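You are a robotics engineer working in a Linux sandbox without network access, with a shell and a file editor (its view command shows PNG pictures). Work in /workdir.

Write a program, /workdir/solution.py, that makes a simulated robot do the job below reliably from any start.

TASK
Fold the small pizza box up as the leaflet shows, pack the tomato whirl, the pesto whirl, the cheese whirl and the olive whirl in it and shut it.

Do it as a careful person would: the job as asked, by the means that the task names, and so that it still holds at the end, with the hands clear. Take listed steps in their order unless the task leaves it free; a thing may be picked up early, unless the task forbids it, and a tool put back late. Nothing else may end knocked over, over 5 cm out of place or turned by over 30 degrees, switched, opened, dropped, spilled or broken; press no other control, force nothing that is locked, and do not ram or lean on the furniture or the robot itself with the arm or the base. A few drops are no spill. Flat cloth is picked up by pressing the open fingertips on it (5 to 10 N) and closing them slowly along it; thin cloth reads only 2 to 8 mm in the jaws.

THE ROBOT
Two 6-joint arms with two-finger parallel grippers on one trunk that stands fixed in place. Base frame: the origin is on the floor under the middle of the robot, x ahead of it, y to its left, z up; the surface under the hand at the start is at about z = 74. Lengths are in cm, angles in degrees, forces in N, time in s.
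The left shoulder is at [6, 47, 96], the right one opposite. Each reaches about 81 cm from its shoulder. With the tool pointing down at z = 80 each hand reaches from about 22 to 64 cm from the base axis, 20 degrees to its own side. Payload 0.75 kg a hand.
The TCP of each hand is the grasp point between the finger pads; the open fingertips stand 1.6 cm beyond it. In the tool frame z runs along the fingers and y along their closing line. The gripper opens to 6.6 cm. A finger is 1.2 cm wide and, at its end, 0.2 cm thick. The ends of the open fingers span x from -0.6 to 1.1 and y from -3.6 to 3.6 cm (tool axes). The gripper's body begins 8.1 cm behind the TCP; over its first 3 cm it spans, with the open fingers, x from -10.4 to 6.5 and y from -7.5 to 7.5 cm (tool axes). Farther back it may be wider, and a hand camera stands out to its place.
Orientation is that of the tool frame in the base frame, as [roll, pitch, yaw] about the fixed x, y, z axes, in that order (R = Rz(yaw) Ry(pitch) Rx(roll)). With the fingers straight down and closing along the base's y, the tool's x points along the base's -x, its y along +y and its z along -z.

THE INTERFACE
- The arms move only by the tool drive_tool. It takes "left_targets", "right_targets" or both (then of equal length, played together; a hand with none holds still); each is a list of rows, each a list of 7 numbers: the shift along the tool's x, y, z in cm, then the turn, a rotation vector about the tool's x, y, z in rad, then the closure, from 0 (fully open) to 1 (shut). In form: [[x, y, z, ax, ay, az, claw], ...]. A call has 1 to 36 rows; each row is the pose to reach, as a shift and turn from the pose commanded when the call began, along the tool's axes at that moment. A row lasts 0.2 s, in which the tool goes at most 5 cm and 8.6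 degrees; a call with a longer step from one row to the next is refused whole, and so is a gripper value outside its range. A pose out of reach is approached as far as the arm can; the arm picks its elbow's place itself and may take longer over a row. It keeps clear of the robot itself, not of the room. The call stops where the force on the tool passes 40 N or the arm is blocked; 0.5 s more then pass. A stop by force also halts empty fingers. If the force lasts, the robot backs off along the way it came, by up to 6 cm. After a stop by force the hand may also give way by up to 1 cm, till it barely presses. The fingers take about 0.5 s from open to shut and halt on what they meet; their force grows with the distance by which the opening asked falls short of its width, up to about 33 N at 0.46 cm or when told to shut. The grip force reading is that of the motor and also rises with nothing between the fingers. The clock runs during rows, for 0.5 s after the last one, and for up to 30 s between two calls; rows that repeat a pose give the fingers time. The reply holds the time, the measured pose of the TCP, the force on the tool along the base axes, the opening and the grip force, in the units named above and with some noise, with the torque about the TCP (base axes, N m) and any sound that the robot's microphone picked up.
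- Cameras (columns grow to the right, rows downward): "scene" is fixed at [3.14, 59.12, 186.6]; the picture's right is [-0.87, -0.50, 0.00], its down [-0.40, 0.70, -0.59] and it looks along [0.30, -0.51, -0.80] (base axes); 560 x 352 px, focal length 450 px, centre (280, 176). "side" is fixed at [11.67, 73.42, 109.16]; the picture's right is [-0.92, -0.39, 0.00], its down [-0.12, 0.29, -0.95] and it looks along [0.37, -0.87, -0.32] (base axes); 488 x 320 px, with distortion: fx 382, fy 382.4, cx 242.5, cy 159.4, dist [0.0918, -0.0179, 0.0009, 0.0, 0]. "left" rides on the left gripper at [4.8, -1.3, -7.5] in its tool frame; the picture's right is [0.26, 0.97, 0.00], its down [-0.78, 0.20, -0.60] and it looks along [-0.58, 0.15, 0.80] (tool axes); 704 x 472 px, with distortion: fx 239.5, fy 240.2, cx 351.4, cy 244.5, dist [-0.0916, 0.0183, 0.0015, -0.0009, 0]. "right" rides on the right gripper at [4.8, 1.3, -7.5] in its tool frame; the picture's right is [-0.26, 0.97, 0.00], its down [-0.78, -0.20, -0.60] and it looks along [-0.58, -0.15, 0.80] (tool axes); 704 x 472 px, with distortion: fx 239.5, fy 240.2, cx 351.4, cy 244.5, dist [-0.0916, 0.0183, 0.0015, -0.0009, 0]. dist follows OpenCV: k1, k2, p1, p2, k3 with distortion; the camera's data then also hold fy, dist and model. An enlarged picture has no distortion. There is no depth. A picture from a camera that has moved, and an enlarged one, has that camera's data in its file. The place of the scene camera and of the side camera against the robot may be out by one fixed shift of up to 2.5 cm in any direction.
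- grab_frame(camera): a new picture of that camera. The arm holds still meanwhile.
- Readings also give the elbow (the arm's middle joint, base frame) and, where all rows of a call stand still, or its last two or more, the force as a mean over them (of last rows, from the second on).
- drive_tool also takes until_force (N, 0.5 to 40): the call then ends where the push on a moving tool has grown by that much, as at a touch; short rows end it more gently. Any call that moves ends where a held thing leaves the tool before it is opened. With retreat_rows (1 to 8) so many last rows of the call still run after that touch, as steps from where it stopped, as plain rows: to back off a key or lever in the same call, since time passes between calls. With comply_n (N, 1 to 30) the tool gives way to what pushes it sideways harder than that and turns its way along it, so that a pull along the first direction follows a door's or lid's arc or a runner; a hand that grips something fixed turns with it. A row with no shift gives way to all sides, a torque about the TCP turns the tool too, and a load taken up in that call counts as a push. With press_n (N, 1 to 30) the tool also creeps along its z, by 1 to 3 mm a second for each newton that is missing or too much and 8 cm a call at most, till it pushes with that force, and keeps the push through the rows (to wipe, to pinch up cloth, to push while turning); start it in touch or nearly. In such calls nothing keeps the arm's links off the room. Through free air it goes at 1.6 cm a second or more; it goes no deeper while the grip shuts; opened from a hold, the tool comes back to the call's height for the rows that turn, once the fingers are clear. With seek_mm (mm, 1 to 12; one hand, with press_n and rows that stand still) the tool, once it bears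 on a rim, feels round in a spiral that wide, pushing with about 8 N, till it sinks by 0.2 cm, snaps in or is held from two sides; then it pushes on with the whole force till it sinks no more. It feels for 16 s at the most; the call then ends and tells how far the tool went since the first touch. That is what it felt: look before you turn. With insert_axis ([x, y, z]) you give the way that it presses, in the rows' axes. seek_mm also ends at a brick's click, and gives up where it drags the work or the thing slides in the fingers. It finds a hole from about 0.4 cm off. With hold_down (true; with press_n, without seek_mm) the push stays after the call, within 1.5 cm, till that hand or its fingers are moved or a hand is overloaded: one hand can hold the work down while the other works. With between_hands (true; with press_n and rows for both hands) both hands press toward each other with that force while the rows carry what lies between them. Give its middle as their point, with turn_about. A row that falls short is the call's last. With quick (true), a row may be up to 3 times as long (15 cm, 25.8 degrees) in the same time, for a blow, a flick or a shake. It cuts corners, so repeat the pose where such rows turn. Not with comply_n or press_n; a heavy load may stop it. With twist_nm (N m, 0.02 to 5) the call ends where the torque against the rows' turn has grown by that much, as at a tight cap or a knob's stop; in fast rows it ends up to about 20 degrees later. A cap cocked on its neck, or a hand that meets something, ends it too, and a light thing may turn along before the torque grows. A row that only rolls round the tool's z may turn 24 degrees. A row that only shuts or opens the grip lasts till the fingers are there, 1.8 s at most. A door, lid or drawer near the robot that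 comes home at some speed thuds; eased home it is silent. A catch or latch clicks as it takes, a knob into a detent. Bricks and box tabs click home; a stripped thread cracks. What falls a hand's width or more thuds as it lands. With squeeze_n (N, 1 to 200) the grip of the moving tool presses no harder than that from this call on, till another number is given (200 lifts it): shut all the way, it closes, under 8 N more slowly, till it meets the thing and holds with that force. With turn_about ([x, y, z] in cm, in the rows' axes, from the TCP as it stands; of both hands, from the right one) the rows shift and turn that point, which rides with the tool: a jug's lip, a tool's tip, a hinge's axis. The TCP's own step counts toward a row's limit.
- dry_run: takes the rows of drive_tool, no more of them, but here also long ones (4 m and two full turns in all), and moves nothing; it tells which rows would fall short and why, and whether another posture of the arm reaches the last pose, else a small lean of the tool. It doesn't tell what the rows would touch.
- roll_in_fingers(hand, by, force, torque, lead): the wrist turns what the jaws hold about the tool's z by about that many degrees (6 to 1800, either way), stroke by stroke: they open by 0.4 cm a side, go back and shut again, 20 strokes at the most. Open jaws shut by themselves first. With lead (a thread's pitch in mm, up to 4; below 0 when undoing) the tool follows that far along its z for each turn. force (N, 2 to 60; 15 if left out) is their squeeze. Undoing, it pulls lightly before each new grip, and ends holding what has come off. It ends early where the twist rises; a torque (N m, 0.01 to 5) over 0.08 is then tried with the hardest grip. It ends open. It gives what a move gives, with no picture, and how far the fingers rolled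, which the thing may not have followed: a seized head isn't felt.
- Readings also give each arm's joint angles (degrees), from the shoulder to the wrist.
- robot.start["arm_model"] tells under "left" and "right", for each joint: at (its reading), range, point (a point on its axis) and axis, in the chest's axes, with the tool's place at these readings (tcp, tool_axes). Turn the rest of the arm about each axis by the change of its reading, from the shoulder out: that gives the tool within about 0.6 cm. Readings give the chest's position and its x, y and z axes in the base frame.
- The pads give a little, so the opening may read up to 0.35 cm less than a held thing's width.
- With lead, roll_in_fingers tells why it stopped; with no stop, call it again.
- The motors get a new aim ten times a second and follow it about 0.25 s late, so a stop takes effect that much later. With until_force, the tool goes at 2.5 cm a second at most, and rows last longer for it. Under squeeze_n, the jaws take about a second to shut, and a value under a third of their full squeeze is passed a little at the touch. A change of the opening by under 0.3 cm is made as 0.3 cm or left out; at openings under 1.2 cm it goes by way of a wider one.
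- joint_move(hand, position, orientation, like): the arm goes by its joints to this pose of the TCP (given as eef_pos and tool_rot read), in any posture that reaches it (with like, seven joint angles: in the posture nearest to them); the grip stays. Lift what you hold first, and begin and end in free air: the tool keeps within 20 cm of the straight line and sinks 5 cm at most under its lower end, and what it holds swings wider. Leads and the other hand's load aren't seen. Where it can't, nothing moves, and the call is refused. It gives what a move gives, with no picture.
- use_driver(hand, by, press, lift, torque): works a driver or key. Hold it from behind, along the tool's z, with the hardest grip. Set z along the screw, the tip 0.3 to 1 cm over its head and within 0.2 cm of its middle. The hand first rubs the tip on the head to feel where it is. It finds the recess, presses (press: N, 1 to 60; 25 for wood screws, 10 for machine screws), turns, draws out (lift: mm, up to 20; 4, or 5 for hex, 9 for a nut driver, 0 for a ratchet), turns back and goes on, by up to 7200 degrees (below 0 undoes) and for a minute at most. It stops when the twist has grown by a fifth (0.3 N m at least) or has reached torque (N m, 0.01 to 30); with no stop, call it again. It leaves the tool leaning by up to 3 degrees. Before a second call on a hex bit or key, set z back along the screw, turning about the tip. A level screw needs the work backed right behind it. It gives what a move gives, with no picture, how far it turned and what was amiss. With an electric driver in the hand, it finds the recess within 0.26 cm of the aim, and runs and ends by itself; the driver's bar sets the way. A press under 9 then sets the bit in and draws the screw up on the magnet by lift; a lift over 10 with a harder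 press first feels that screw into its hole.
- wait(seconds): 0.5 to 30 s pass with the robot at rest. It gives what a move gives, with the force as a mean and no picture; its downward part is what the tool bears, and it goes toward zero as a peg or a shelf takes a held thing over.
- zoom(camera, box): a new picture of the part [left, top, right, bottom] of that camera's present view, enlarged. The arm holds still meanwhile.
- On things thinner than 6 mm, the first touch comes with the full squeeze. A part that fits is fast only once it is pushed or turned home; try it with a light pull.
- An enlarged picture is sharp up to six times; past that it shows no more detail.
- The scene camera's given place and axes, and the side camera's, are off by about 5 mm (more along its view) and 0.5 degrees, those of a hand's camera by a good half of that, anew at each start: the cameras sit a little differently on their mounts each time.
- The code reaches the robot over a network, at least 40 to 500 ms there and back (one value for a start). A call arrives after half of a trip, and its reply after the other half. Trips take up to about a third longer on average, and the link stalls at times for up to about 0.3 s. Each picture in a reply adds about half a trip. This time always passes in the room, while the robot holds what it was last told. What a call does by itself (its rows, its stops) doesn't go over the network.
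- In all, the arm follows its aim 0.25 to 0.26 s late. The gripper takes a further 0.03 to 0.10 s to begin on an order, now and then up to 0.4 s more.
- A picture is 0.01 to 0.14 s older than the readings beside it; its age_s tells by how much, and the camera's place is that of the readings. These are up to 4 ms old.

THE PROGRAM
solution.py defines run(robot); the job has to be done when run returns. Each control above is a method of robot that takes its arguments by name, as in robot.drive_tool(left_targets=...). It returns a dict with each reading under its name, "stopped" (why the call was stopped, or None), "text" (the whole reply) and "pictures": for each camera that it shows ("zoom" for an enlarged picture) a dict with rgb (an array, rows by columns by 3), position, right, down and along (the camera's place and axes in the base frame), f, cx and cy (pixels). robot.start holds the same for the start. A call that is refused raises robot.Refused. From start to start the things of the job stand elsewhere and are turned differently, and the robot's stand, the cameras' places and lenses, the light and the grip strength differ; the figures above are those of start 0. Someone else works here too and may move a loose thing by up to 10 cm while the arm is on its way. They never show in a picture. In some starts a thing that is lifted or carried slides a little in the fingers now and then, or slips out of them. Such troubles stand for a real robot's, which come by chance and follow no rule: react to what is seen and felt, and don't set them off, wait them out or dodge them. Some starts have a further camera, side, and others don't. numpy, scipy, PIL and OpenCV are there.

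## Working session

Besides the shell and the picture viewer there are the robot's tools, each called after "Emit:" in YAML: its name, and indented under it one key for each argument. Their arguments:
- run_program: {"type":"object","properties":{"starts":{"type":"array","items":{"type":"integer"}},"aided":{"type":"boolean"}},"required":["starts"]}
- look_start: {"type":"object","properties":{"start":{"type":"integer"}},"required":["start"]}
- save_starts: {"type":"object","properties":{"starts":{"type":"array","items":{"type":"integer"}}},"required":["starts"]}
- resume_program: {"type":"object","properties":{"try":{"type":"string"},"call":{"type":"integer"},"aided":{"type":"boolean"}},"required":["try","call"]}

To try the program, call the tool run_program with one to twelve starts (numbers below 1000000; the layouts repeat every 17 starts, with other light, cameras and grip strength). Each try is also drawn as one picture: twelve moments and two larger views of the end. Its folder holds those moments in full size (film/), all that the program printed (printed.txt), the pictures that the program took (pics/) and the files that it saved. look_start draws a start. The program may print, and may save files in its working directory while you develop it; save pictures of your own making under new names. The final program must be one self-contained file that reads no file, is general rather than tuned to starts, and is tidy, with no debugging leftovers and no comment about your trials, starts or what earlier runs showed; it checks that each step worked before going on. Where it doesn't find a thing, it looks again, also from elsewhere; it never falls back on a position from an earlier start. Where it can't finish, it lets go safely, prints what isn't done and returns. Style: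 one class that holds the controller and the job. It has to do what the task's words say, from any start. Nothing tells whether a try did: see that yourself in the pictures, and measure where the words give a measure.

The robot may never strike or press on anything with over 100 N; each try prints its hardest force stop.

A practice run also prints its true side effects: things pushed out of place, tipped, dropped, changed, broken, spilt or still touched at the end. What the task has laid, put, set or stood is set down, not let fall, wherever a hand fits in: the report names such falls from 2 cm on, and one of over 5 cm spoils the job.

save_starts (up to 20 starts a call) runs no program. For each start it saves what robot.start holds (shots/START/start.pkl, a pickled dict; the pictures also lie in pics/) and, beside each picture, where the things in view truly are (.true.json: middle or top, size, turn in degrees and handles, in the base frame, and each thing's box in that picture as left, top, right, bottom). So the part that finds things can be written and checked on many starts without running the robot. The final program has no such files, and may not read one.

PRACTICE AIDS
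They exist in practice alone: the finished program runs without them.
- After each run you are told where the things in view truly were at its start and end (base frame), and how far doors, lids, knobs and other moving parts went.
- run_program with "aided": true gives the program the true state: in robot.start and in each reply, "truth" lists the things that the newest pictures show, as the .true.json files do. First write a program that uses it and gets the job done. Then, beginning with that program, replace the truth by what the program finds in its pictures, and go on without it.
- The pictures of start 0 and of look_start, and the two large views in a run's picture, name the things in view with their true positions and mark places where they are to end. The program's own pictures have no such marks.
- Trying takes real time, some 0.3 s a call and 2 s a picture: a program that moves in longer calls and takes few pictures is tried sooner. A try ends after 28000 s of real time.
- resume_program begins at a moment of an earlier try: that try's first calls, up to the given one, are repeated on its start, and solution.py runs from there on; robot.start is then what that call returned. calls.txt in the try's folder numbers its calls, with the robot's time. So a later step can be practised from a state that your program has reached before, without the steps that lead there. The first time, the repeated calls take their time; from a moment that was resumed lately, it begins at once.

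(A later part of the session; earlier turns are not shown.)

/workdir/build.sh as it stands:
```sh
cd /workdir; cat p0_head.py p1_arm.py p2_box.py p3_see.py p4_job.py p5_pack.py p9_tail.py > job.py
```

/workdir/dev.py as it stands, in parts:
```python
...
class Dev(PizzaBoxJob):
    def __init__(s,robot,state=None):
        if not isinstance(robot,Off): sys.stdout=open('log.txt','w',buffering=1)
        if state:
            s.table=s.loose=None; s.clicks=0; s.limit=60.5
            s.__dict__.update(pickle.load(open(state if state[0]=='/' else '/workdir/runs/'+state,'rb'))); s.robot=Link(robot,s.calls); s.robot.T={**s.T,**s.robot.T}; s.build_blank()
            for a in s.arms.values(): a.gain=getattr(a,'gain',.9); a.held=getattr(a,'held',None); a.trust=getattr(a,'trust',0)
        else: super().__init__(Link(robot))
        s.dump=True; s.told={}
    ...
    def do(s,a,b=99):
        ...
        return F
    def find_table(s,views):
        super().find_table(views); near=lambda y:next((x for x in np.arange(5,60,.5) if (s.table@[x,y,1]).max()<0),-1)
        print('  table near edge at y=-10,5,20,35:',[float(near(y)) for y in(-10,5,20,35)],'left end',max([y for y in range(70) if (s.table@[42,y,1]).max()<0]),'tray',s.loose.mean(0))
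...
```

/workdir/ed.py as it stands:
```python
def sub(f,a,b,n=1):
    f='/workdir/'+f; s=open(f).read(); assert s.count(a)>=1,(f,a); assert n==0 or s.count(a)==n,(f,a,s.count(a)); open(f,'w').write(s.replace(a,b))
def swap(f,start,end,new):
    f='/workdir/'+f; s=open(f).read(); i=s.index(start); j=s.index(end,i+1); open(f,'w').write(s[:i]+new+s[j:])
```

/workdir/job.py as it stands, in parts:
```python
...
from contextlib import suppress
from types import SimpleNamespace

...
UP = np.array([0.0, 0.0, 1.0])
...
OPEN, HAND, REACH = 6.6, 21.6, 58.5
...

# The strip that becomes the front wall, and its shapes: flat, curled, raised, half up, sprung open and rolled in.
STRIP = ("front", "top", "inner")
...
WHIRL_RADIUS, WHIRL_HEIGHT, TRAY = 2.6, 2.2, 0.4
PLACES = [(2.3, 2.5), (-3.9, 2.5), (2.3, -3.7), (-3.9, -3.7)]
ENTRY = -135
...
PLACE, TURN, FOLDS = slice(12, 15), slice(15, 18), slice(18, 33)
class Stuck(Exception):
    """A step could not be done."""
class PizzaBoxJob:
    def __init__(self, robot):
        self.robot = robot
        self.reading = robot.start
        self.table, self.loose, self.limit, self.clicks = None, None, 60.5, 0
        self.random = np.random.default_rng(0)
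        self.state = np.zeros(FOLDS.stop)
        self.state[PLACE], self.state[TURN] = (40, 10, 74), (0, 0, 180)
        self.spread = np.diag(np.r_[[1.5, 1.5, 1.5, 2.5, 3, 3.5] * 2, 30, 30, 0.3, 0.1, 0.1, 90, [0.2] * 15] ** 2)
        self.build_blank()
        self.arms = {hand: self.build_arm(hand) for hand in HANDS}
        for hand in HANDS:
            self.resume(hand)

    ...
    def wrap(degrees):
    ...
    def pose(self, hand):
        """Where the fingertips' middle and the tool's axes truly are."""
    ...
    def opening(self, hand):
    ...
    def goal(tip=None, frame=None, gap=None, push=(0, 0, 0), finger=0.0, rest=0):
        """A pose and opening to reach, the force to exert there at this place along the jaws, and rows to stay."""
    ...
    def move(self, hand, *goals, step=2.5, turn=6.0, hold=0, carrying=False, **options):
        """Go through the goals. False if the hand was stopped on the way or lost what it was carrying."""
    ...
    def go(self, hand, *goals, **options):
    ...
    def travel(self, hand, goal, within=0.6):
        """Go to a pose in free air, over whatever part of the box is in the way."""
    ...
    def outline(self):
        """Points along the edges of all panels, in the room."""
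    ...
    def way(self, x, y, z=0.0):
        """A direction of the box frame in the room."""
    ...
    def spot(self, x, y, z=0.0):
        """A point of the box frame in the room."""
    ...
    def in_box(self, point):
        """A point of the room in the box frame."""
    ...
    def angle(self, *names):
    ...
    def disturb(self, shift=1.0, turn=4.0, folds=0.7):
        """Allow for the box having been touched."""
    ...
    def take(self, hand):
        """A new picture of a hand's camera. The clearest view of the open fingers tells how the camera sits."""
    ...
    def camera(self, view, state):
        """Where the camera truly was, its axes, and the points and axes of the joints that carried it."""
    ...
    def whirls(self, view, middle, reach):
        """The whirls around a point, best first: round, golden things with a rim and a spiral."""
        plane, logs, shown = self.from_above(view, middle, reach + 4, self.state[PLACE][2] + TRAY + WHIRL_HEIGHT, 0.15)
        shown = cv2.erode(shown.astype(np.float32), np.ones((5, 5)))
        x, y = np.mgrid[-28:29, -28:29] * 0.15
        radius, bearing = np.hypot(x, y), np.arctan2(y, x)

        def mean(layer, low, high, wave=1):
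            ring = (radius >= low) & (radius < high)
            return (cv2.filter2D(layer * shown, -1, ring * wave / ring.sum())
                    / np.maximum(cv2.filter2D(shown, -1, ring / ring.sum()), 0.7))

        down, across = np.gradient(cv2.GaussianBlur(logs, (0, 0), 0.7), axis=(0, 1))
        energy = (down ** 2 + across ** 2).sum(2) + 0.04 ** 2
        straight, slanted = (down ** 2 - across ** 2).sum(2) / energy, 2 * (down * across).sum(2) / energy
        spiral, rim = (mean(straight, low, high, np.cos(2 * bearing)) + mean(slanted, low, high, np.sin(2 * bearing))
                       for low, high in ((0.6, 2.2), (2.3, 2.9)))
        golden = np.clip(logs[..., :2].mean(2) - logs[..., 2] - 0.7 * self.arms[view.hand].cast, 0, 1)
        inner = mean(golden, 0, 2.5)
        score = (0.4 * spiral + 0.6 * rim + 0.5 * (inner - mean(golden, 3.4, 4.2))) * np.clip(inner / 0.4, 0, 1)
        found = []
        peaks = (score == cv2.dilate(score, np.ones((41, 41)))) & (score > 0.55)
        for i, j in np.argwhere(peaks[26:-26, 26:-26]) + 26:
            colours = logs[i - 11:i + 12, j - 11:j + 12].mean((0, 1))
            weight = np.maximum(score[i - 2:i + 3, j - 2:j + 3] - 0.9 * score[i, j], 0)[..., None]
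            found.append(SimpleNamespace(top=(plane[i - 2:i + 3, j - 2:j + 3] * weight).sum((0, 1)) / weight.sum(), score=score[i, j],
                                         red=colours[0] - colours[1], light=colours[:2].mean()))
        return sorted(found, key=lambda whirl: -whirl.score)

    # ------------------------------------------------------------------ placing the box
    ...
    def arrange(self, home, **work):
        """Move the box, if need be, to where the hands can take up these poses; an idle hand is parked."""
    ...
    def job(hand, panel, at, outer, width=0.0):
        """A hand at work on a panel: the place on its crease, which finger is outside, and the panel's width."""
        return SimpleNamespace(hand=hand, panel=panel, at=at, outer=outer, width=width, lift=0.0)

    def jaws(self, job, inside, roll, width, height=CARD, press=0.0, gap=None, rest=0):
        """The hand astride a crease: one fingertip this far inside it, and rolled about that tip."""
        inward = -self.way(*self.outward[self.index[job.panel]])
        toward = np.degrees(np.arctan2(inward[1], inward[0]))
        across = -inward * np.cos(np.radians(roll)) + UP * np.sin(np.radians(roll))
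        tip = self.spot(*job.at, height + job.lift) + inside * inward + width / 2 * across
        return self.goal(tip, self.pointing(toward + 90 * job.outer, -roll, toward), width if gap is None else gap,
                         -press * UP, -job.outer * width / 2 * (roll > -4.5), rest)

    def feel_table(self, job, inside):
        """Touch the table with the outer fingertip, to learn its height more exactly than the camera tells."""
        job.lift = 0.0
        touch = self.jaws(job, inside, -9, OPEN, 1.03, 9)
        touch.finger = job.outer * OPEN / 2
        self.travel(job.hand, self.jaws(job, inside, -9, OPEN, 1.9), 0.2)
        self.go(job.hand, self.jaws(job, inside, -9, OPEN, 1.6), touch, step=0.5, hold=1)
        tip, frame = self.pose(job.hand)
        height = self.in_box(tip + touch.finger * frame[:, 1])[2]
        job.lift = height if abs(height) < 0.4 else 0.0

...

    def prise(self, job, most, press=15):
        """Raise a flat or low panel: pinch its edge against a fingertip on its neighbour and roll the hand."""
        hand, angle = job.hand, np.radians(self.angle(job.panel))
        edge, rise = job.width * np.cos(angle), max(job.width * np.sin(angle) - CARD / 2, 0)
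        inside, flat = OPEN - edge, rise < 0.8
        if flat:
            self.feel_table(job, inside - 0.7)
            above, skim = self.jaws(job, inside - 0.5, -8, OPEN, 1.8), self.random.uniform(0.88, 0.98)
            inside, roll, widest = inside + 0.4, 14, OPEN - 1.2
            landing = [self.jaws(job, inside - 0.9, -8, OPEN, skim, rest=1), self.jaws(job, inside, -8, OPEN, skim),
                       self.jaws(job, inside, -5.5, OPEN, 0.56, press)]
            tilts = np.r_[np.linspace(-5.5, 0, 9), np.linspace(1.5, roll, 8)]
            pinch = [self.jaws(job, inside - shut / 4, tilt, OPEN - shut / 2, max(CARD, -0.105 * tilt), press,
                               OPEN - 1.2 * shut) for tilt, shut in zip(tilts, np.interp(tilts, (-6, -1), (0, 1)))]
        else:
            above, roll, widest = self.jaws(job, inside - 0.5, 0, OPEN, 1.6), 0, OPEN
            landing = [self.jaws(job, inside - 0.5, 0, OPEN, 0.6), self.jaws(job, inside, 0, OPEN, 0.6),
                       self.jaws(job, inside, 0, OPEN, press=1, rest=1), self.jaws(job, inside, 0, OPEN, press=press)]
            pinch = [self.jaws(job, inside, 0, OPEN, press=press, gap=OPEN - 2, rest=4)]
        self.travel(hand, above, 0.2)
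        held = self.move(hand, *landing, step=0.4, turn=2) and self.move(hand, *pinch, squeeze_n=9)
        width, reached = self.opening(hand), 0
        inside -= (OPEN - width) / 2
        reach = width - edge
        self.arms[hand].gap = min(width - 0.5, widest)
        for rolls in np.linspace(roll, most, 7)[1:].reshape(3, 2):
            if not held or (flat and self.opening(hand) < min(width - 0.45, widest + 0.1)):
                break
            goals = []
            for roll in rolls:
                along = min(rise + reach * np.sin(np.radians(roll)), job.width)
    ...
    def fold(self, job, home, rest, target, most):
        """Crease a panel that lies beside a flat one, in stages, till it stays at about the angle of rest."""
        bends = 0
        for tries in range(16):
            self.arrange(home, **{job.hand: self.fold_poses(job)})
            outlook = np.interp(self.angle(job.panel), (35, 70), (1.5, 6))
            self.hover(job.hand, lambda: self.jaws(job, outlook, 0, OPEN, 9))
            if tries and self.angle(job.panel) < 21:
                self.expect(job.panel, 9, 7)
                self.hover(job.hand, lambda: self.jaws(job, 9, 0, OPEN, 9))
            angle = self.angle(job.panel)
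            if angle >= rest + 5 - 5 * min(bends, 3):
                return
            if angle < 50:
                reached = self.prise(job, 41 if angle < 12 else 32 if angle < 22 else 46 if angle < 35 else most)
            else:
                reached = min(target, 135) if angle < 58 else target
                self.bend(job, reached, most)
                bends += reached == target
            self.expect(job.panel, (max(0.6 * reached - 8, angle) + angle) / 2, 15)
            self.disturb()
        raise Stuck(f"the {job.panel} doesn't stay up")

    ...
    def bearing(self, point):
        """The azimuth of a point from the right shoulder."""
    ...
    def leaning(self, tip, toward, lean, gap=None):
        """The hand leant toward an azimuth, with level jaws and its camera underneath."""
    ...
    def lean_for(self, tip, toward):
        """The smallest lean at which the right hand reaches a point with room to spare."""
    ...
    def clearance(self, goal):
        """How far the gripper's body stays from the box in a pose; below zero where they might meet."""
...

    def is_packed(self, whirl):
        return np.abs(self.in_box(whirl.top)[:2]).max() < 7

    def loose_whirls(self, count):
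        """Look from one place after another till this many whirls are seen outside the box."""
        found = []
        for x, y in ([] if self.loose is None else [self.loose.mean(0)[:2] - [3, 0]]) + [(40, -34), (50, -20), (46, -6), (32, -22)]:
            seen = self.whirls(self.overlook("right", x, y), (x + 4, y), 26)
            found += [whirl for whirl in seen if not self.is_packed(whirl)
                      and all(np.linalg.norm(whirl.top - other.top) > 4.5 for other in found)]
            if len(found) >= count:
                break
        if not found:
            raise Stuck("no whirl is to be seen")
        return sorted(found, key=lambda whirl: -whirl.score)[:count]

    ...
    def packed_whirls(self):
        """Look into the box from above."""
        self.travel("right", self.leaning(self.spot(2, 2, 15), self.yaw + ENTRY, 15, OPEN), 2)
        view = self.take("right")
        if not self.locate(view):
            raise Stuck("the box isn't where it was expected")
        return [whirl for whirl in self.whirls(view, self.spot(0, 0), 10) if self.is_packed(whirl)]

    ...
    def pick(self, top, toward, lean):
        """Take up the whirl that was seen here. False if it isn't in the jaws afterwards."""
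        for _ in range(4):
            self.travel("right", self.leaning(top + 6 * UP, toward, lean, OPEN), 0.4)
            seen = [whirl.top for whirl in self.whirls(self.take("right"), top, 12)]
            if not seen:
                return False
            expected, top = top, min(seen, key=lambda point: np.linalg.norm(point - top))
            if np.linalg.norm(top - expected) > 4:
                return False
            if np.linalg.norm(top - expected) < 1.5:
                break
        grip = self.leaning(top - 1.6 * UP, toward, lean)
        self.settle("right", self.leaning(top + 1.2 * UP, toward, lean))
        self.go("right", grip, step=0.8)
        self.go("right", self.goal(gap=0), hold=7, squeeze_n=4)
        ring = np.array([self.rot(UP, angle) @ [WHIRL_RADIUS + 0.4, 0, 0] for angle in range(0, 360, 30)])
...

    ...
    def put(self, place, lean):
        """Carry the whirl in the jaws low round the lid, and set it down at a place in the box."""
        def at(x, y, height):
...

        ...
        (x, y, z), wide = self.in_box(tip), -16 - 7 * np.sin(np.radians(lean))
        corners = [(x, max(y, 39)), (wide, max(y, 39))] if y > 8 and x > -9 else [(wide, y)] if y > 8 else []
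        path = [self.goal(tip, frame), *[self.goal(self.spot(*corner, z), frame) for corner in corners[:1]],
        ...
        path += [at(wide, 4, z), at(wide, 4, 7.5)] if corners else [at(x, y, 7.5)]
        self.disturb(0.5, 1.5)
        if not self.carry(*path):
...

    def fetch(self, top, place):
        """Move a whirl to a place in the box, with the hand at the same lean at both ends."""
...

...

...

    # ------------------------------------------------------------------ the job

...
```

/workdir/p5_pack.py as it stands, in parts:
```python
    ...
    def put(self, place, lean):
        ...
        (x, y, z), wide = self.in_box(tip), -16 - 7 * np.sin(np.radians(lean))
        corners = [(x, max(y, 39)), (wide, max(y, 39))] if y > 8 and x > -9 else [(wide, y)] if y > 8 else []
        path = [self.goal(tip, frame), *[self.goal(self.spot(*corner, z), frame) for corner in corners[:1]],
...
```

```bash
cd /workdir && python3 - <<'E'
from ed import *
# flat prise
sub('p4_job.py','''        return SimpleNamespace(hand=hand, panel=panel, at=at, outer=outer, width=width, lift=0.0)''',
'''        return SimpleNamespace(hand=hand, panel=panel, at=at, outer=outer, width=width, lift=0.0, skew=0.0, press=15)''')
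sub('p4_job.py','''        toward = np.degrees(np.arctan2(inward[1], inward[0]))
        across''','''        toward = np.degrees(np.arctan2(inward[1], inward[0])) + job.skew
        across''')
sub('p4_job.py','''job.lift = height if abs(height) < 0.4 else 0.0''','''job.lift = height if -0.4 < height < 0.8 else 0.0''')
sub('p4_job.py','''    def prise(self, job, most, press=15):''','''    def prise(self, job, most):''')
sub('p4_job.py','''        hand, angle = job.hand, np.radians(self.angle(job.panel))
        edge, rise''','''        hand, press, angle = job.hand, job.press, np.radians(self.angle(job.panel))
        edge, rise''')
sub('p4_job.py','''            above, skim = self.jaws(job, inside - 0.5, -8, OPEN, 1.8), self.random.uniform(0.88, 0.98)
            inside, roll, widest = inside + 0.4, 14, OPEN - 1.2
            landing = [self.jaws(job, inside - 0.9, -8, OPEN, skim, rest=1), self.jaws(job, inside, -8, OPEN, skim),
''','''            above = self.jaws(job, inside - 0.5, -8, OPEN, 1.8)
            inside, roll, widest = inside + 0.9, 14, OPEN - 1.2
            landing = [self.jaws(job, inside - 1.4, -8, OPEN, 0.93, rest=1), self.jaws(job, inside, -8, OPEN, 0.93),
''')
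sub('p4_job.py','np.interp(tilts, (-6, -1), (0, 1))','np.interp(tilts, (-4, 0), (0, 1))')
sub('p4_job.py','''        width, reached = self.opening(hand), 0
''','''        job.press = press if held else max(press - 2, 11)
        width, reached = self.opening(hand), 0
''')
sub('p4_job.py','''        bends = 0
        for tries in range(16):''','''        bends, skews = 0, cycle(SKEWS)
        for tries in range(18):''')
sub('p4_job.py','''            if angle < 50:
                reached = self.prise(''','''            if angle > 12:
                job.skew = 0.0
            elif tries and angle < 5:
                job.skew = next(skews)
            if angle < 50:
                reached = self.prise(''')
sub('p0_head.py','''from types import''','''from itertools import cycle
from types import''')
sub('p0_head.py','''# The strip that becomes''','''# A fingertip lifts a flat panel only if it lies square to the edge: the turns to try where it slips.
SKEWS = (3, -3, 0, 6, -6, 1.5, -1.5)

# The strip that becomes''')
sub('p0_head.py','''        self.table, self.loose, self.limit, self.clicks = None, None, 60.5, 0
        self.random = np.random.default_rng(0)
''','''        self.table, self.loose, self.limit, self.clicks, self.dropped = None, None, 60.5, 0, False
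''')
sub('dev.py','s.clicks=0; s.limit=60.5','s.clicks=0; s.limit=60.5; s.dropped=False')
# packing
sub('p3_see.py','''red=colours[0] - colours[1], light=colours[:2].mean()))
        return sorted(found, key=lambda whirl: -whirl.score)
''','''red=colours[0] - colours[1], light=colours[:2].mean(), raised=False))
        return sorted(found, key=lambda whirl: -whirl.score)

    def find_raised(self, whirls, view, aside):
        """Tell by a second picture from aside which whirls lie on something, and correct their tops."""
        tip, frame = self.pose("right")
        self.travel("right", self.goal(tip + aside, frame))
        other = self.take("right")
        for whirl in whirls:
            for twin in self.whirls(other, whirl.top, 3)[:1]:
                rays = [self.camera(seen, self.state)[0] - top for seen, top in ((view, whirl.top), (other, twin.top))]
                ray, apart = rays[0] / rays[0][2], rays[0] / rays[0][2] - rays[1] / rays[1][2]
                rise = (twin.top - whirl.top) @ apart / (apart @ apart)
                if rise > 0.7:
                    whirl.top, whirl.raised = whirl.top + min(rise + 0.3, WHIRL_HEIGHT) * ray, True
        self.travel("right", self.goal(tip, frame))
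''')
swap('p5_pack.py','    def is_packed','    def loose_whirls','''    def finger_room(self, goal, others):
        """How far the open fingers stay from the walls and from other whirls when they come down to a pose."""
        card = self.outline()
        card, room = card[card[:, 2] > self.state[PLACE][2] + 1.5], []
        for side in (1, -1):
            for back in (0, 2, 4, 6):
                finger = goal.tip + goal.frame @ [0, side * (3.45 + 0.2 * back), -back]
                apart = np.maximum(finger - card, [-99, -99, 0])
                room.append(np.linalg.norm(apart, axis=1).min() - 0.5 - 0.3 * back)
                room += [np.linalg.norm((finger - whirl.top)[:2]) - WHIRL_RADIUS - 0.5 for whirl in others if not back]
        return min(room)

    def is_packed(self, whirl):
        return np.abs(self.in_box(whirl.top)[:2]).max() < 7

    def off_places(self, whirls):
        """The distance of each whirl from each place in the box."""
        return np.linalg.norm(np.reshape([self.in_box(whirl.top)[:2] for whirl in whirls], (-1, 1, 2)) - PLACES, axis=2)

''')
swap('p5_pack.py','        return [whirl for whirl in self.whirls(view, self.spot(0, 0), 10)','        grip = self.leaning','''        packed = [whirl for whirl in self.whirls(view, self.spot(0, 0), 10) if self.is_packed(whirl)]
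        if self.dropped and packed:
            self.find_raised(packed, view, self.way(4, -7))
        return packed

    def carry(self, *goals, **options):
        held = self.move("right", *goals, carrying=True, **options) and self.opening("right") > 4.2
        self.dropped |= not held
        return held

    def pick(self, top, toward, lean):
        """Take up the whirl that was seen here. False if it isn't in the jaws afterwards."""
        for _ in range(4):
            self.travel("right", self.leaning(top + 6 * UP, toward, lean, OPEN), 0.4)
            view = self.take("right")
            whirl = min(self.whirls(view, top, 12), key=lambda seen: np.linalg.norm(seen.top - top), default=None)
            if whirl is None or np.linalg.norm((whirl.top - top)[:2]) > 4:
                return False
            if self.dropped:
                jaws = self.pose("right")[1][:, 1]
                self.find_raised([whirl], view, 6 * jaws * np.sign(jaws @ self.way(0, self.in_box(top)[1] - 18)))
            expected, top = top, whirl.top
            if np.linalg.norm(top - expected) < 1.5:
                break
''')
swap('p5_pack.py','        corners = [(x, max','        self.disturb(0.5, 1.5)','''        corners = [(x, 39), (wide, 39)] if y > 8 and x > -12 else [(wide, y)] if y > 8 else []
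        path = [self.goal(tip, frame), *[self.goal(self.spot(*corner, z), frame) for corner in corners[:1]],
                *[at(*corner, z) for corner in corners]]
        path += [at(wide, 4, z), at(wide, 4, 7.5), at(-4, place[1], 7.5)] if corners else [at(x, y, 7.5)]
''')
swap('p5_pack.py','    def fetch','    # ------------------------------------------------------------------ the job','''    def fetch(self, top, others, place):
        """Move a whirl to a place in the box, with the hand at the same lean at both ends."""
        def merit(turn, lean):
            grip = self.leaning(top - 1.6 * UP, turn, lean)
            room = min(self.clearance(grip), 2.5) + 3 * min(self.finger_room(grip, others), 0.8)
            return room - abs(self.wrap(turn - entry)) / 90 - lean / 20

        entry, radial = self.yaw + ENTRY, self.bearing(top)
        least = max(self.lean_for(self.spot(*place, 6.5), entry), self.lean_for(top + 3 * UP, radial))
        ways = [(turn, lean) for turn in radial + np.arange(-90, 91, 15) for lean in range(least, max(least, 25) + 6, 5)
                if self.lean_for(top + 3 * UP, turn) <= lean]
        turn, lean = max(ways, key=lambda way: merit(*way))
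        try:
            if self.pick(top, turn, lean):
                self.put(place, lean)
        finally:
            self.arms["right"].held = None

    def astray(self, packed):
        """A whirl in the box that lies on another one or takes up two places, if there is any."""
        off, raised = self.off_places(packed), [whirl for whirl in packed if whirl.raised]
        if not raised and len(packed) < (off < 5).any(0).sum():
            return packed[off.min(1).argmax()]
        return max(raised, key=lambda whirl: whirl.top[2], default=None)

    def pack(self):
        """Pack the tomato, the pesto, the cheese and the olive whirl, told apart by their colours."""
        order = [lambda whirl: -whirl.red, lambda whirl: whirl.red + 0.4 * whirl.light] + 2 * [lambda whirl: -whirl.light]
        for _ in range(10):
            self.arrange((35, 6), right=[self.leaning(self.spot(*place, 6.5), self.yaw + ENTRY, lean)
                                         for place, lean in zip(PLACES, (25, 25, 25, 35))])
            packed = self.packed_whirls()
            whirl, loose = self.astray(packed), []
            if whirl is None:
                if len(packed) >= len(PLACES):
                    return
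                loose = self.loose_whirls(len(PLACES) - len(packed))
                whirl = min(loose, key=order[len(packed)])
            room = self.off_places([other for other in packed if other is not whirl or other.raised]).min(0, initial=5)
            self.fetch(whirl.top, [other for other in packed + loose if other is not whirl], PLACES[room.argmax()])
        raise Stuck("the whirls aren't all in the box")

''')
E
sh build.sh; grep -n "random" job.py; python3 -c "import dev"; sed -n '/    def pick/,/    def fetch/p' p5_pack.py; grep SAVED runs/086_start40/log.txt | tail -3
```

```text
531:            mount = self.random.normal(0, doubt) * (attempt > 0)
643:            starts = [self.state + root @ self.random.normal(0, 1.2, len(root)) * (k > 0) for k in range(8)]
    def pick(self, top, toward, lean):
        """Take up the whirl that was seen here. False if it isn't in the jaws afterwards."""
        for _ in range(4):
            self.travel("right", self.leaning(top + 6 * UP, toward, lean, OPEN), 0.4)
            view = self.take("right")
            whirl = min(self.whirls(view, top, 12), key=lambda seen: np.linalg.norm(seen.top - top), default=None)
            if whirl is None or np.linalg.norm((whirl.top - top)[:2]) > 4:
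                return False
            if self.dropped:
                jaws = self.pose("right")[1][:, 1]
                self.find_raised([whirl], view, 6 * jaws * np.sign(jaws @ self.way(0, self.in_box(top)[1] - 18)))
            expected, top = top, whirl.top
            if np.linalg.norm(top - expected) < 1.5:
                break
        grip = self.leaning(top - 1.6 * UP, toward, lean)
        self.settle("right", self.leaning(top + 1.2 * UP, toward, lean))
        self.go("right", grip, step=0.8)
        self.go("right", self.goal(gap=0), hold=7, squeeze_n=4)
        ring = np.array([self.rot(UP, angle) @ [WHIRL_RADIUS + 0.4, 0, 0] for angle in range(0, 360, 30)])
        self.arms["right"].held = np.vstack([ring + 1.9 * UP, ring - 0.9 * UP]) @ grip.frame + TIP
        return 4.4 < self.opening("right") < 5.7 and self.carry(self.goal(top + 2.6 * UP))

    def set_down(self, goal):
        """Lower the whirl in the jaws to this pose, let go and rise."""
        self.carry(self.goal(goal.tip + 1.6 * UP, goal.frame), goal, step=0.8, hold=1)
        self.arms["right"].gap = self.opening("right")
        self.go("right", self.goal(gap=6.1, rest=3), self.goal(goal.tip + 2.6 * UP), self.goal(goal.tip + 11 * UP, gap=OPEN),
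                step=1.5)

    def put(self, place, lean):
        """Carry the whirl in the jaws low round the lid, and set it down at a place in the box."""
        def at(x, y, height):
            return self.leaning(self.spot(x, y, height), self.yaw + ENTRY, lean)

        tip, frame = self.pose("right")
        (x, y, z), wide = self.in_box(tip), -16 - 7 * np.sin(np.radians(lean))
        corners = [(x, 39), (wide, 39)] if y > 8 and x > -12 else [(wide, y)] if y > 8 else []
        path = [self.goal(tip, frame), *[self.goal(self.spot(*corner, z), frame) for corner in corners[:1]],
                *[at(*corner, z) for corner in corners]]
        path += [at(wide, 4, z), at(wide, 4, 7.5), at(-4, place[1], 7.5)] if corners else [at(x, y, 7.5)]
        self.disturb(0.5, 1.5)
        if not self.carry(*path):
            return
        for _ in range(3):
            above = at(*place, 7.5)
            if not self.carry(above):
                return
            if not self.locate(self.take("right")):
                if self.carry(*path[::-1]):
                    self.set_down(self.goal(tip - 4.2 * UP, frame))
                raise Stuck("the box isn't where it was expected")
            if np.linalg.norm(at(*place, 7.5).tip - above.tip) < 1.5:
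                break
        self.settle("right", at(*place, 6.5))
        self.set_down(at(*place, 0.9))
        self.disturb(0.3, 1)

    def fetch(self, top, others, place):
SAVED s9 at call 617
SAVED s10 at call 739
SAVED s11 at call 786
```

```bash
cd /workdir && python3 - <<'E'
from ed import *
sub('p5_pack.py','if y > 8 and x > -12','if y > 8 and x > -9')
sub('p0_head.py','''60.5, 0, False
''','''60.5, 0, False
        self.random = np.random.default_rng(0)
''')
sub('dev.py','''    def find_table(s,views):''','''    def find_raised(s,whirls,view,aside):
        z=[w.top[2] for w in whirls]; super().find_raised(whirls,view,aside); W={k[:3]:np.array(t['centre']) for k,t in s.robot.T.items() if 'whirl' in k}
        print('     raised',[round(float(w.top[2]-a),1) for w,a in zip(whirls,z)],{k:np.round(s.in_box(c),1).tolist() for k,c in W.items()})
    def find_table(s,views):''')
E
cat > e4.py <<'E'
from dev import *
class Drop(Dev):
    """lets the whirl go at chosen places, to try the recovery"""
    def put(s,place,lean):
        k=s.drops.pop(0) if s.drops else None
        if k is None: return super().put(place,lean)
        print('DROP',k); tip,frame=s.pose('right'); at=lambda x,y,h:s.leaning(s.spot(x,y,h),s.yaw+ENTRY,lean); x,y,z=s.in_box(tip); wide=-16-7*np.sin(np.radians(lean))
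        if k[0]=='on':
            c=np.array(s.robot.T[k[1]+' whirl']['centre'])+s.state[12:15]-s.robot.T['box']['centre']; path=[s.goal(np.r_[c[:2]+k[2],tip[2]],frame)]
        else:
            path=[s.goal(s.spot(x,39,z),frame),at(x,39,z),at(wide,39,z)] if y>30 else [at(x,y,z if y>8 or x<-10 else 7.5)]
            path+=[at(k[1],k[2],z)] if k[0]=='table' else ([at(wide,4,z),at(wide,4,7.5)] if y>8 else [at(x,y,7.5)])+[at(k[1],k[2],7.5)]
        s.carry(*path); s.go('right',s.goal(gap=OPEN,rest=5)); s.dropped=True
        print('  fell',{n[:3]:(np.round(s.in_box(np.array(t['centre'])),1).tolist(),t.get('tilt')) for n,t in s.robot.T.items() if 'whirl' in n})
E
sh build.sh; cat > solution.py <<'E'
import sys
sys.path.insert(0,'/workdir')
from e4 import *
@guard
def run(robot):
    d=Drop(robot,'086_start40/s9.pkl')
    d.drops=[('on','cheese',(1,0.5)),('on','pesto',(0,3.6)),('table',-19,18),('box',-0.8,2.5),None,('box',2,2),None,('box',-8,0),None,('box',0,0)]
    d.do(10,99)
E
python3 -c "import solution"
```

```text
(no output)
```

Emit:
resume_program:
  try: "086_start40"
  call: 617
  aided: true

```text
start 40: the program ran to its end; ended at 2116 s after 516 calls; force stops 6, the hardest at 40 N; side effects: wj whirl0 was dropped, not set down; tomato whirl was let fall 5 cm into its place; picture: runs/090_start40/film.png
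truly, at the start (base frame, cm): small pizza box middle [41.1, 9.7, 74.1], turned 151.0 degrees; tomato whirl middle [28.7, -32.3, 75.5], turned -98.0 degrees; small pizza box inside top [41.1, 9.5, 74.3], turned 151.0 degrees; pesto whirl middle [27.5, -40.8, 75.5], turned -28.0 degrees; cheese whirl middle [37.2, -33.5, 75.5], turned 42.0 degrees; olive whirl middle [36.0, -42.0, 75.5], turned 112.0 degrees; small pizza box right back ear middle [26.4, 5.1, 74.1], turned to 0.0 degrees (shut 90.0, open 0.0); small pizza box back wall middle [35.7, -0.1, 74.1], turned to -0.0 degrees (shut 90.0, open 0.0); small pizza box right lid wing middle [21.9, -5.1, 74.1], turned to 0.0 degrees (shut 90.0, open 0.0); small pizza box lid middle [30.5, -9.5, 74.1], turned to 0.0 degrees (shut 90.0, open 0.0); small baking tray middle [32.4, -37.2, 74.5], turned -98.0 degrees; small pizza box right side middle [31.8, 14.9, 74.1], turned to -0.0 degrees (shut 90.0, open 0.0); small pizza box left back ear middle [45.1, -5.3, 74.1], turned to 0.0 degrees (shut 90.0, open 0.0); small pizza box left lid wing middle [38.8, -14.5, 74.1], turned to 0.0 degrees (shut 90.0, open 0.0); small pizza box lid flap middle [25.5, -18.4, 74.1], turned to 0.0 degrees (shut 90.0, open 0.0); small pizza box left side middle [50.5, 4.5, 74.1], turned to -0.0 degrees (shut 90.0, open 0.0)
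truly, at the end (base frame, cm): small pizza box middle [33.3, 8.9, 74.1], turned -178.0 degrees; tomato whirl middle [31.4, 6.2, 75.4], turned -30.0 degrees; small pizza box inside top [33.3, 8.7, 74.3], turned -178.0 degrees; pesto whirl middle [37.6, 6.3, 75.4], turned -27.0 degrees; cheese whirl middle [31.3, 12.1, 75.4], turned -131.0 degrees; olive whirl middle [37.9, 13.4, 75.4], turned 107.0 degrees; small pizza box wall top middle [33.0, 17.2, 79.3], turned to 84.8 degrees (shut 90.0, open 0.0); small baking tray middle [32.1, -36.9, 74.5], turned -98.0 degrees; small pizza box front wall middle [33.0, 17.5, 76.7], turned to 89.5 degrees (shut 90.0, open 0.0); small pizza box left front ear middle [38.3, 17.3, 76.7], turned to 89.6 degrees (shut 90.0, open 0.0); small pizza box inner wall middle [33.0, 16.8, 76.8], turned to 94.4 degrees (shut 90.0, open 0.0); small pizza box lid flap middle [33.1, 16.4, 76.5], turned to 86.8 degrees (shut 90.0, open 0.0); small pizza box right front ear middle [27.8, 17.1, 76.7], turned to 89.6 degrees (shut 90.0, open 0.0); small pizza box lid middle [33.3, 8.3, 78.9], turned to 93.2 degrees (shut 90.0, open 0.0); small pizza box left side middle [41.4, 9.1, 76.7], turned to 89.5 degrees (shut 90.0, open 0.0); small pizza box left lid wing middle [41.0, 8.7, 76.9], turned to 88.4 degrees (shut 90.0, open 0.0)
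truly, parts that move: small pizza box right back ear turns from 90 (shut) to 0 (open) degrees: 0 at the start, -9 to 172 on the way, 89.5 at the end; small pizza box back wall turns from 90 (shut) to 0 (open) degrees: -0 at the start, -0.9 to 90.6 on the way, 89.1 at the end; small pizza box right lid wing turns from 90 (shut) to 0 (open) degrees: 0 at the start, 0 to 171.9 on the way, 90.2 at the end; small pizza box lid turns from 90 (shut) to 0 (open) degrees: 0 at the start, -0.1 to 93.2 on the way, 93.2 at the end; small pizza box right side turns from 90 (shut) to 0 (open) degrees: -0 at the start, -0 to 139.5 on the way, 89.5 at the end; small pizza box left back ear turns from 90 (shut) to 0 (open) degrees: 0 at the start, -8 to 172 on the way, 89.5 at the end; small pizza box left lid wing turns from 90 (shut) to 0 (open) degrees: 0 at the start, 0 to 167.2 on the way, 88.4 at the end; small pizza box lid flap turns from 90 (shut) to 0 (open) degrees: 0 at the start, 0 to 115.8 on the way, 86.8 at the end
```

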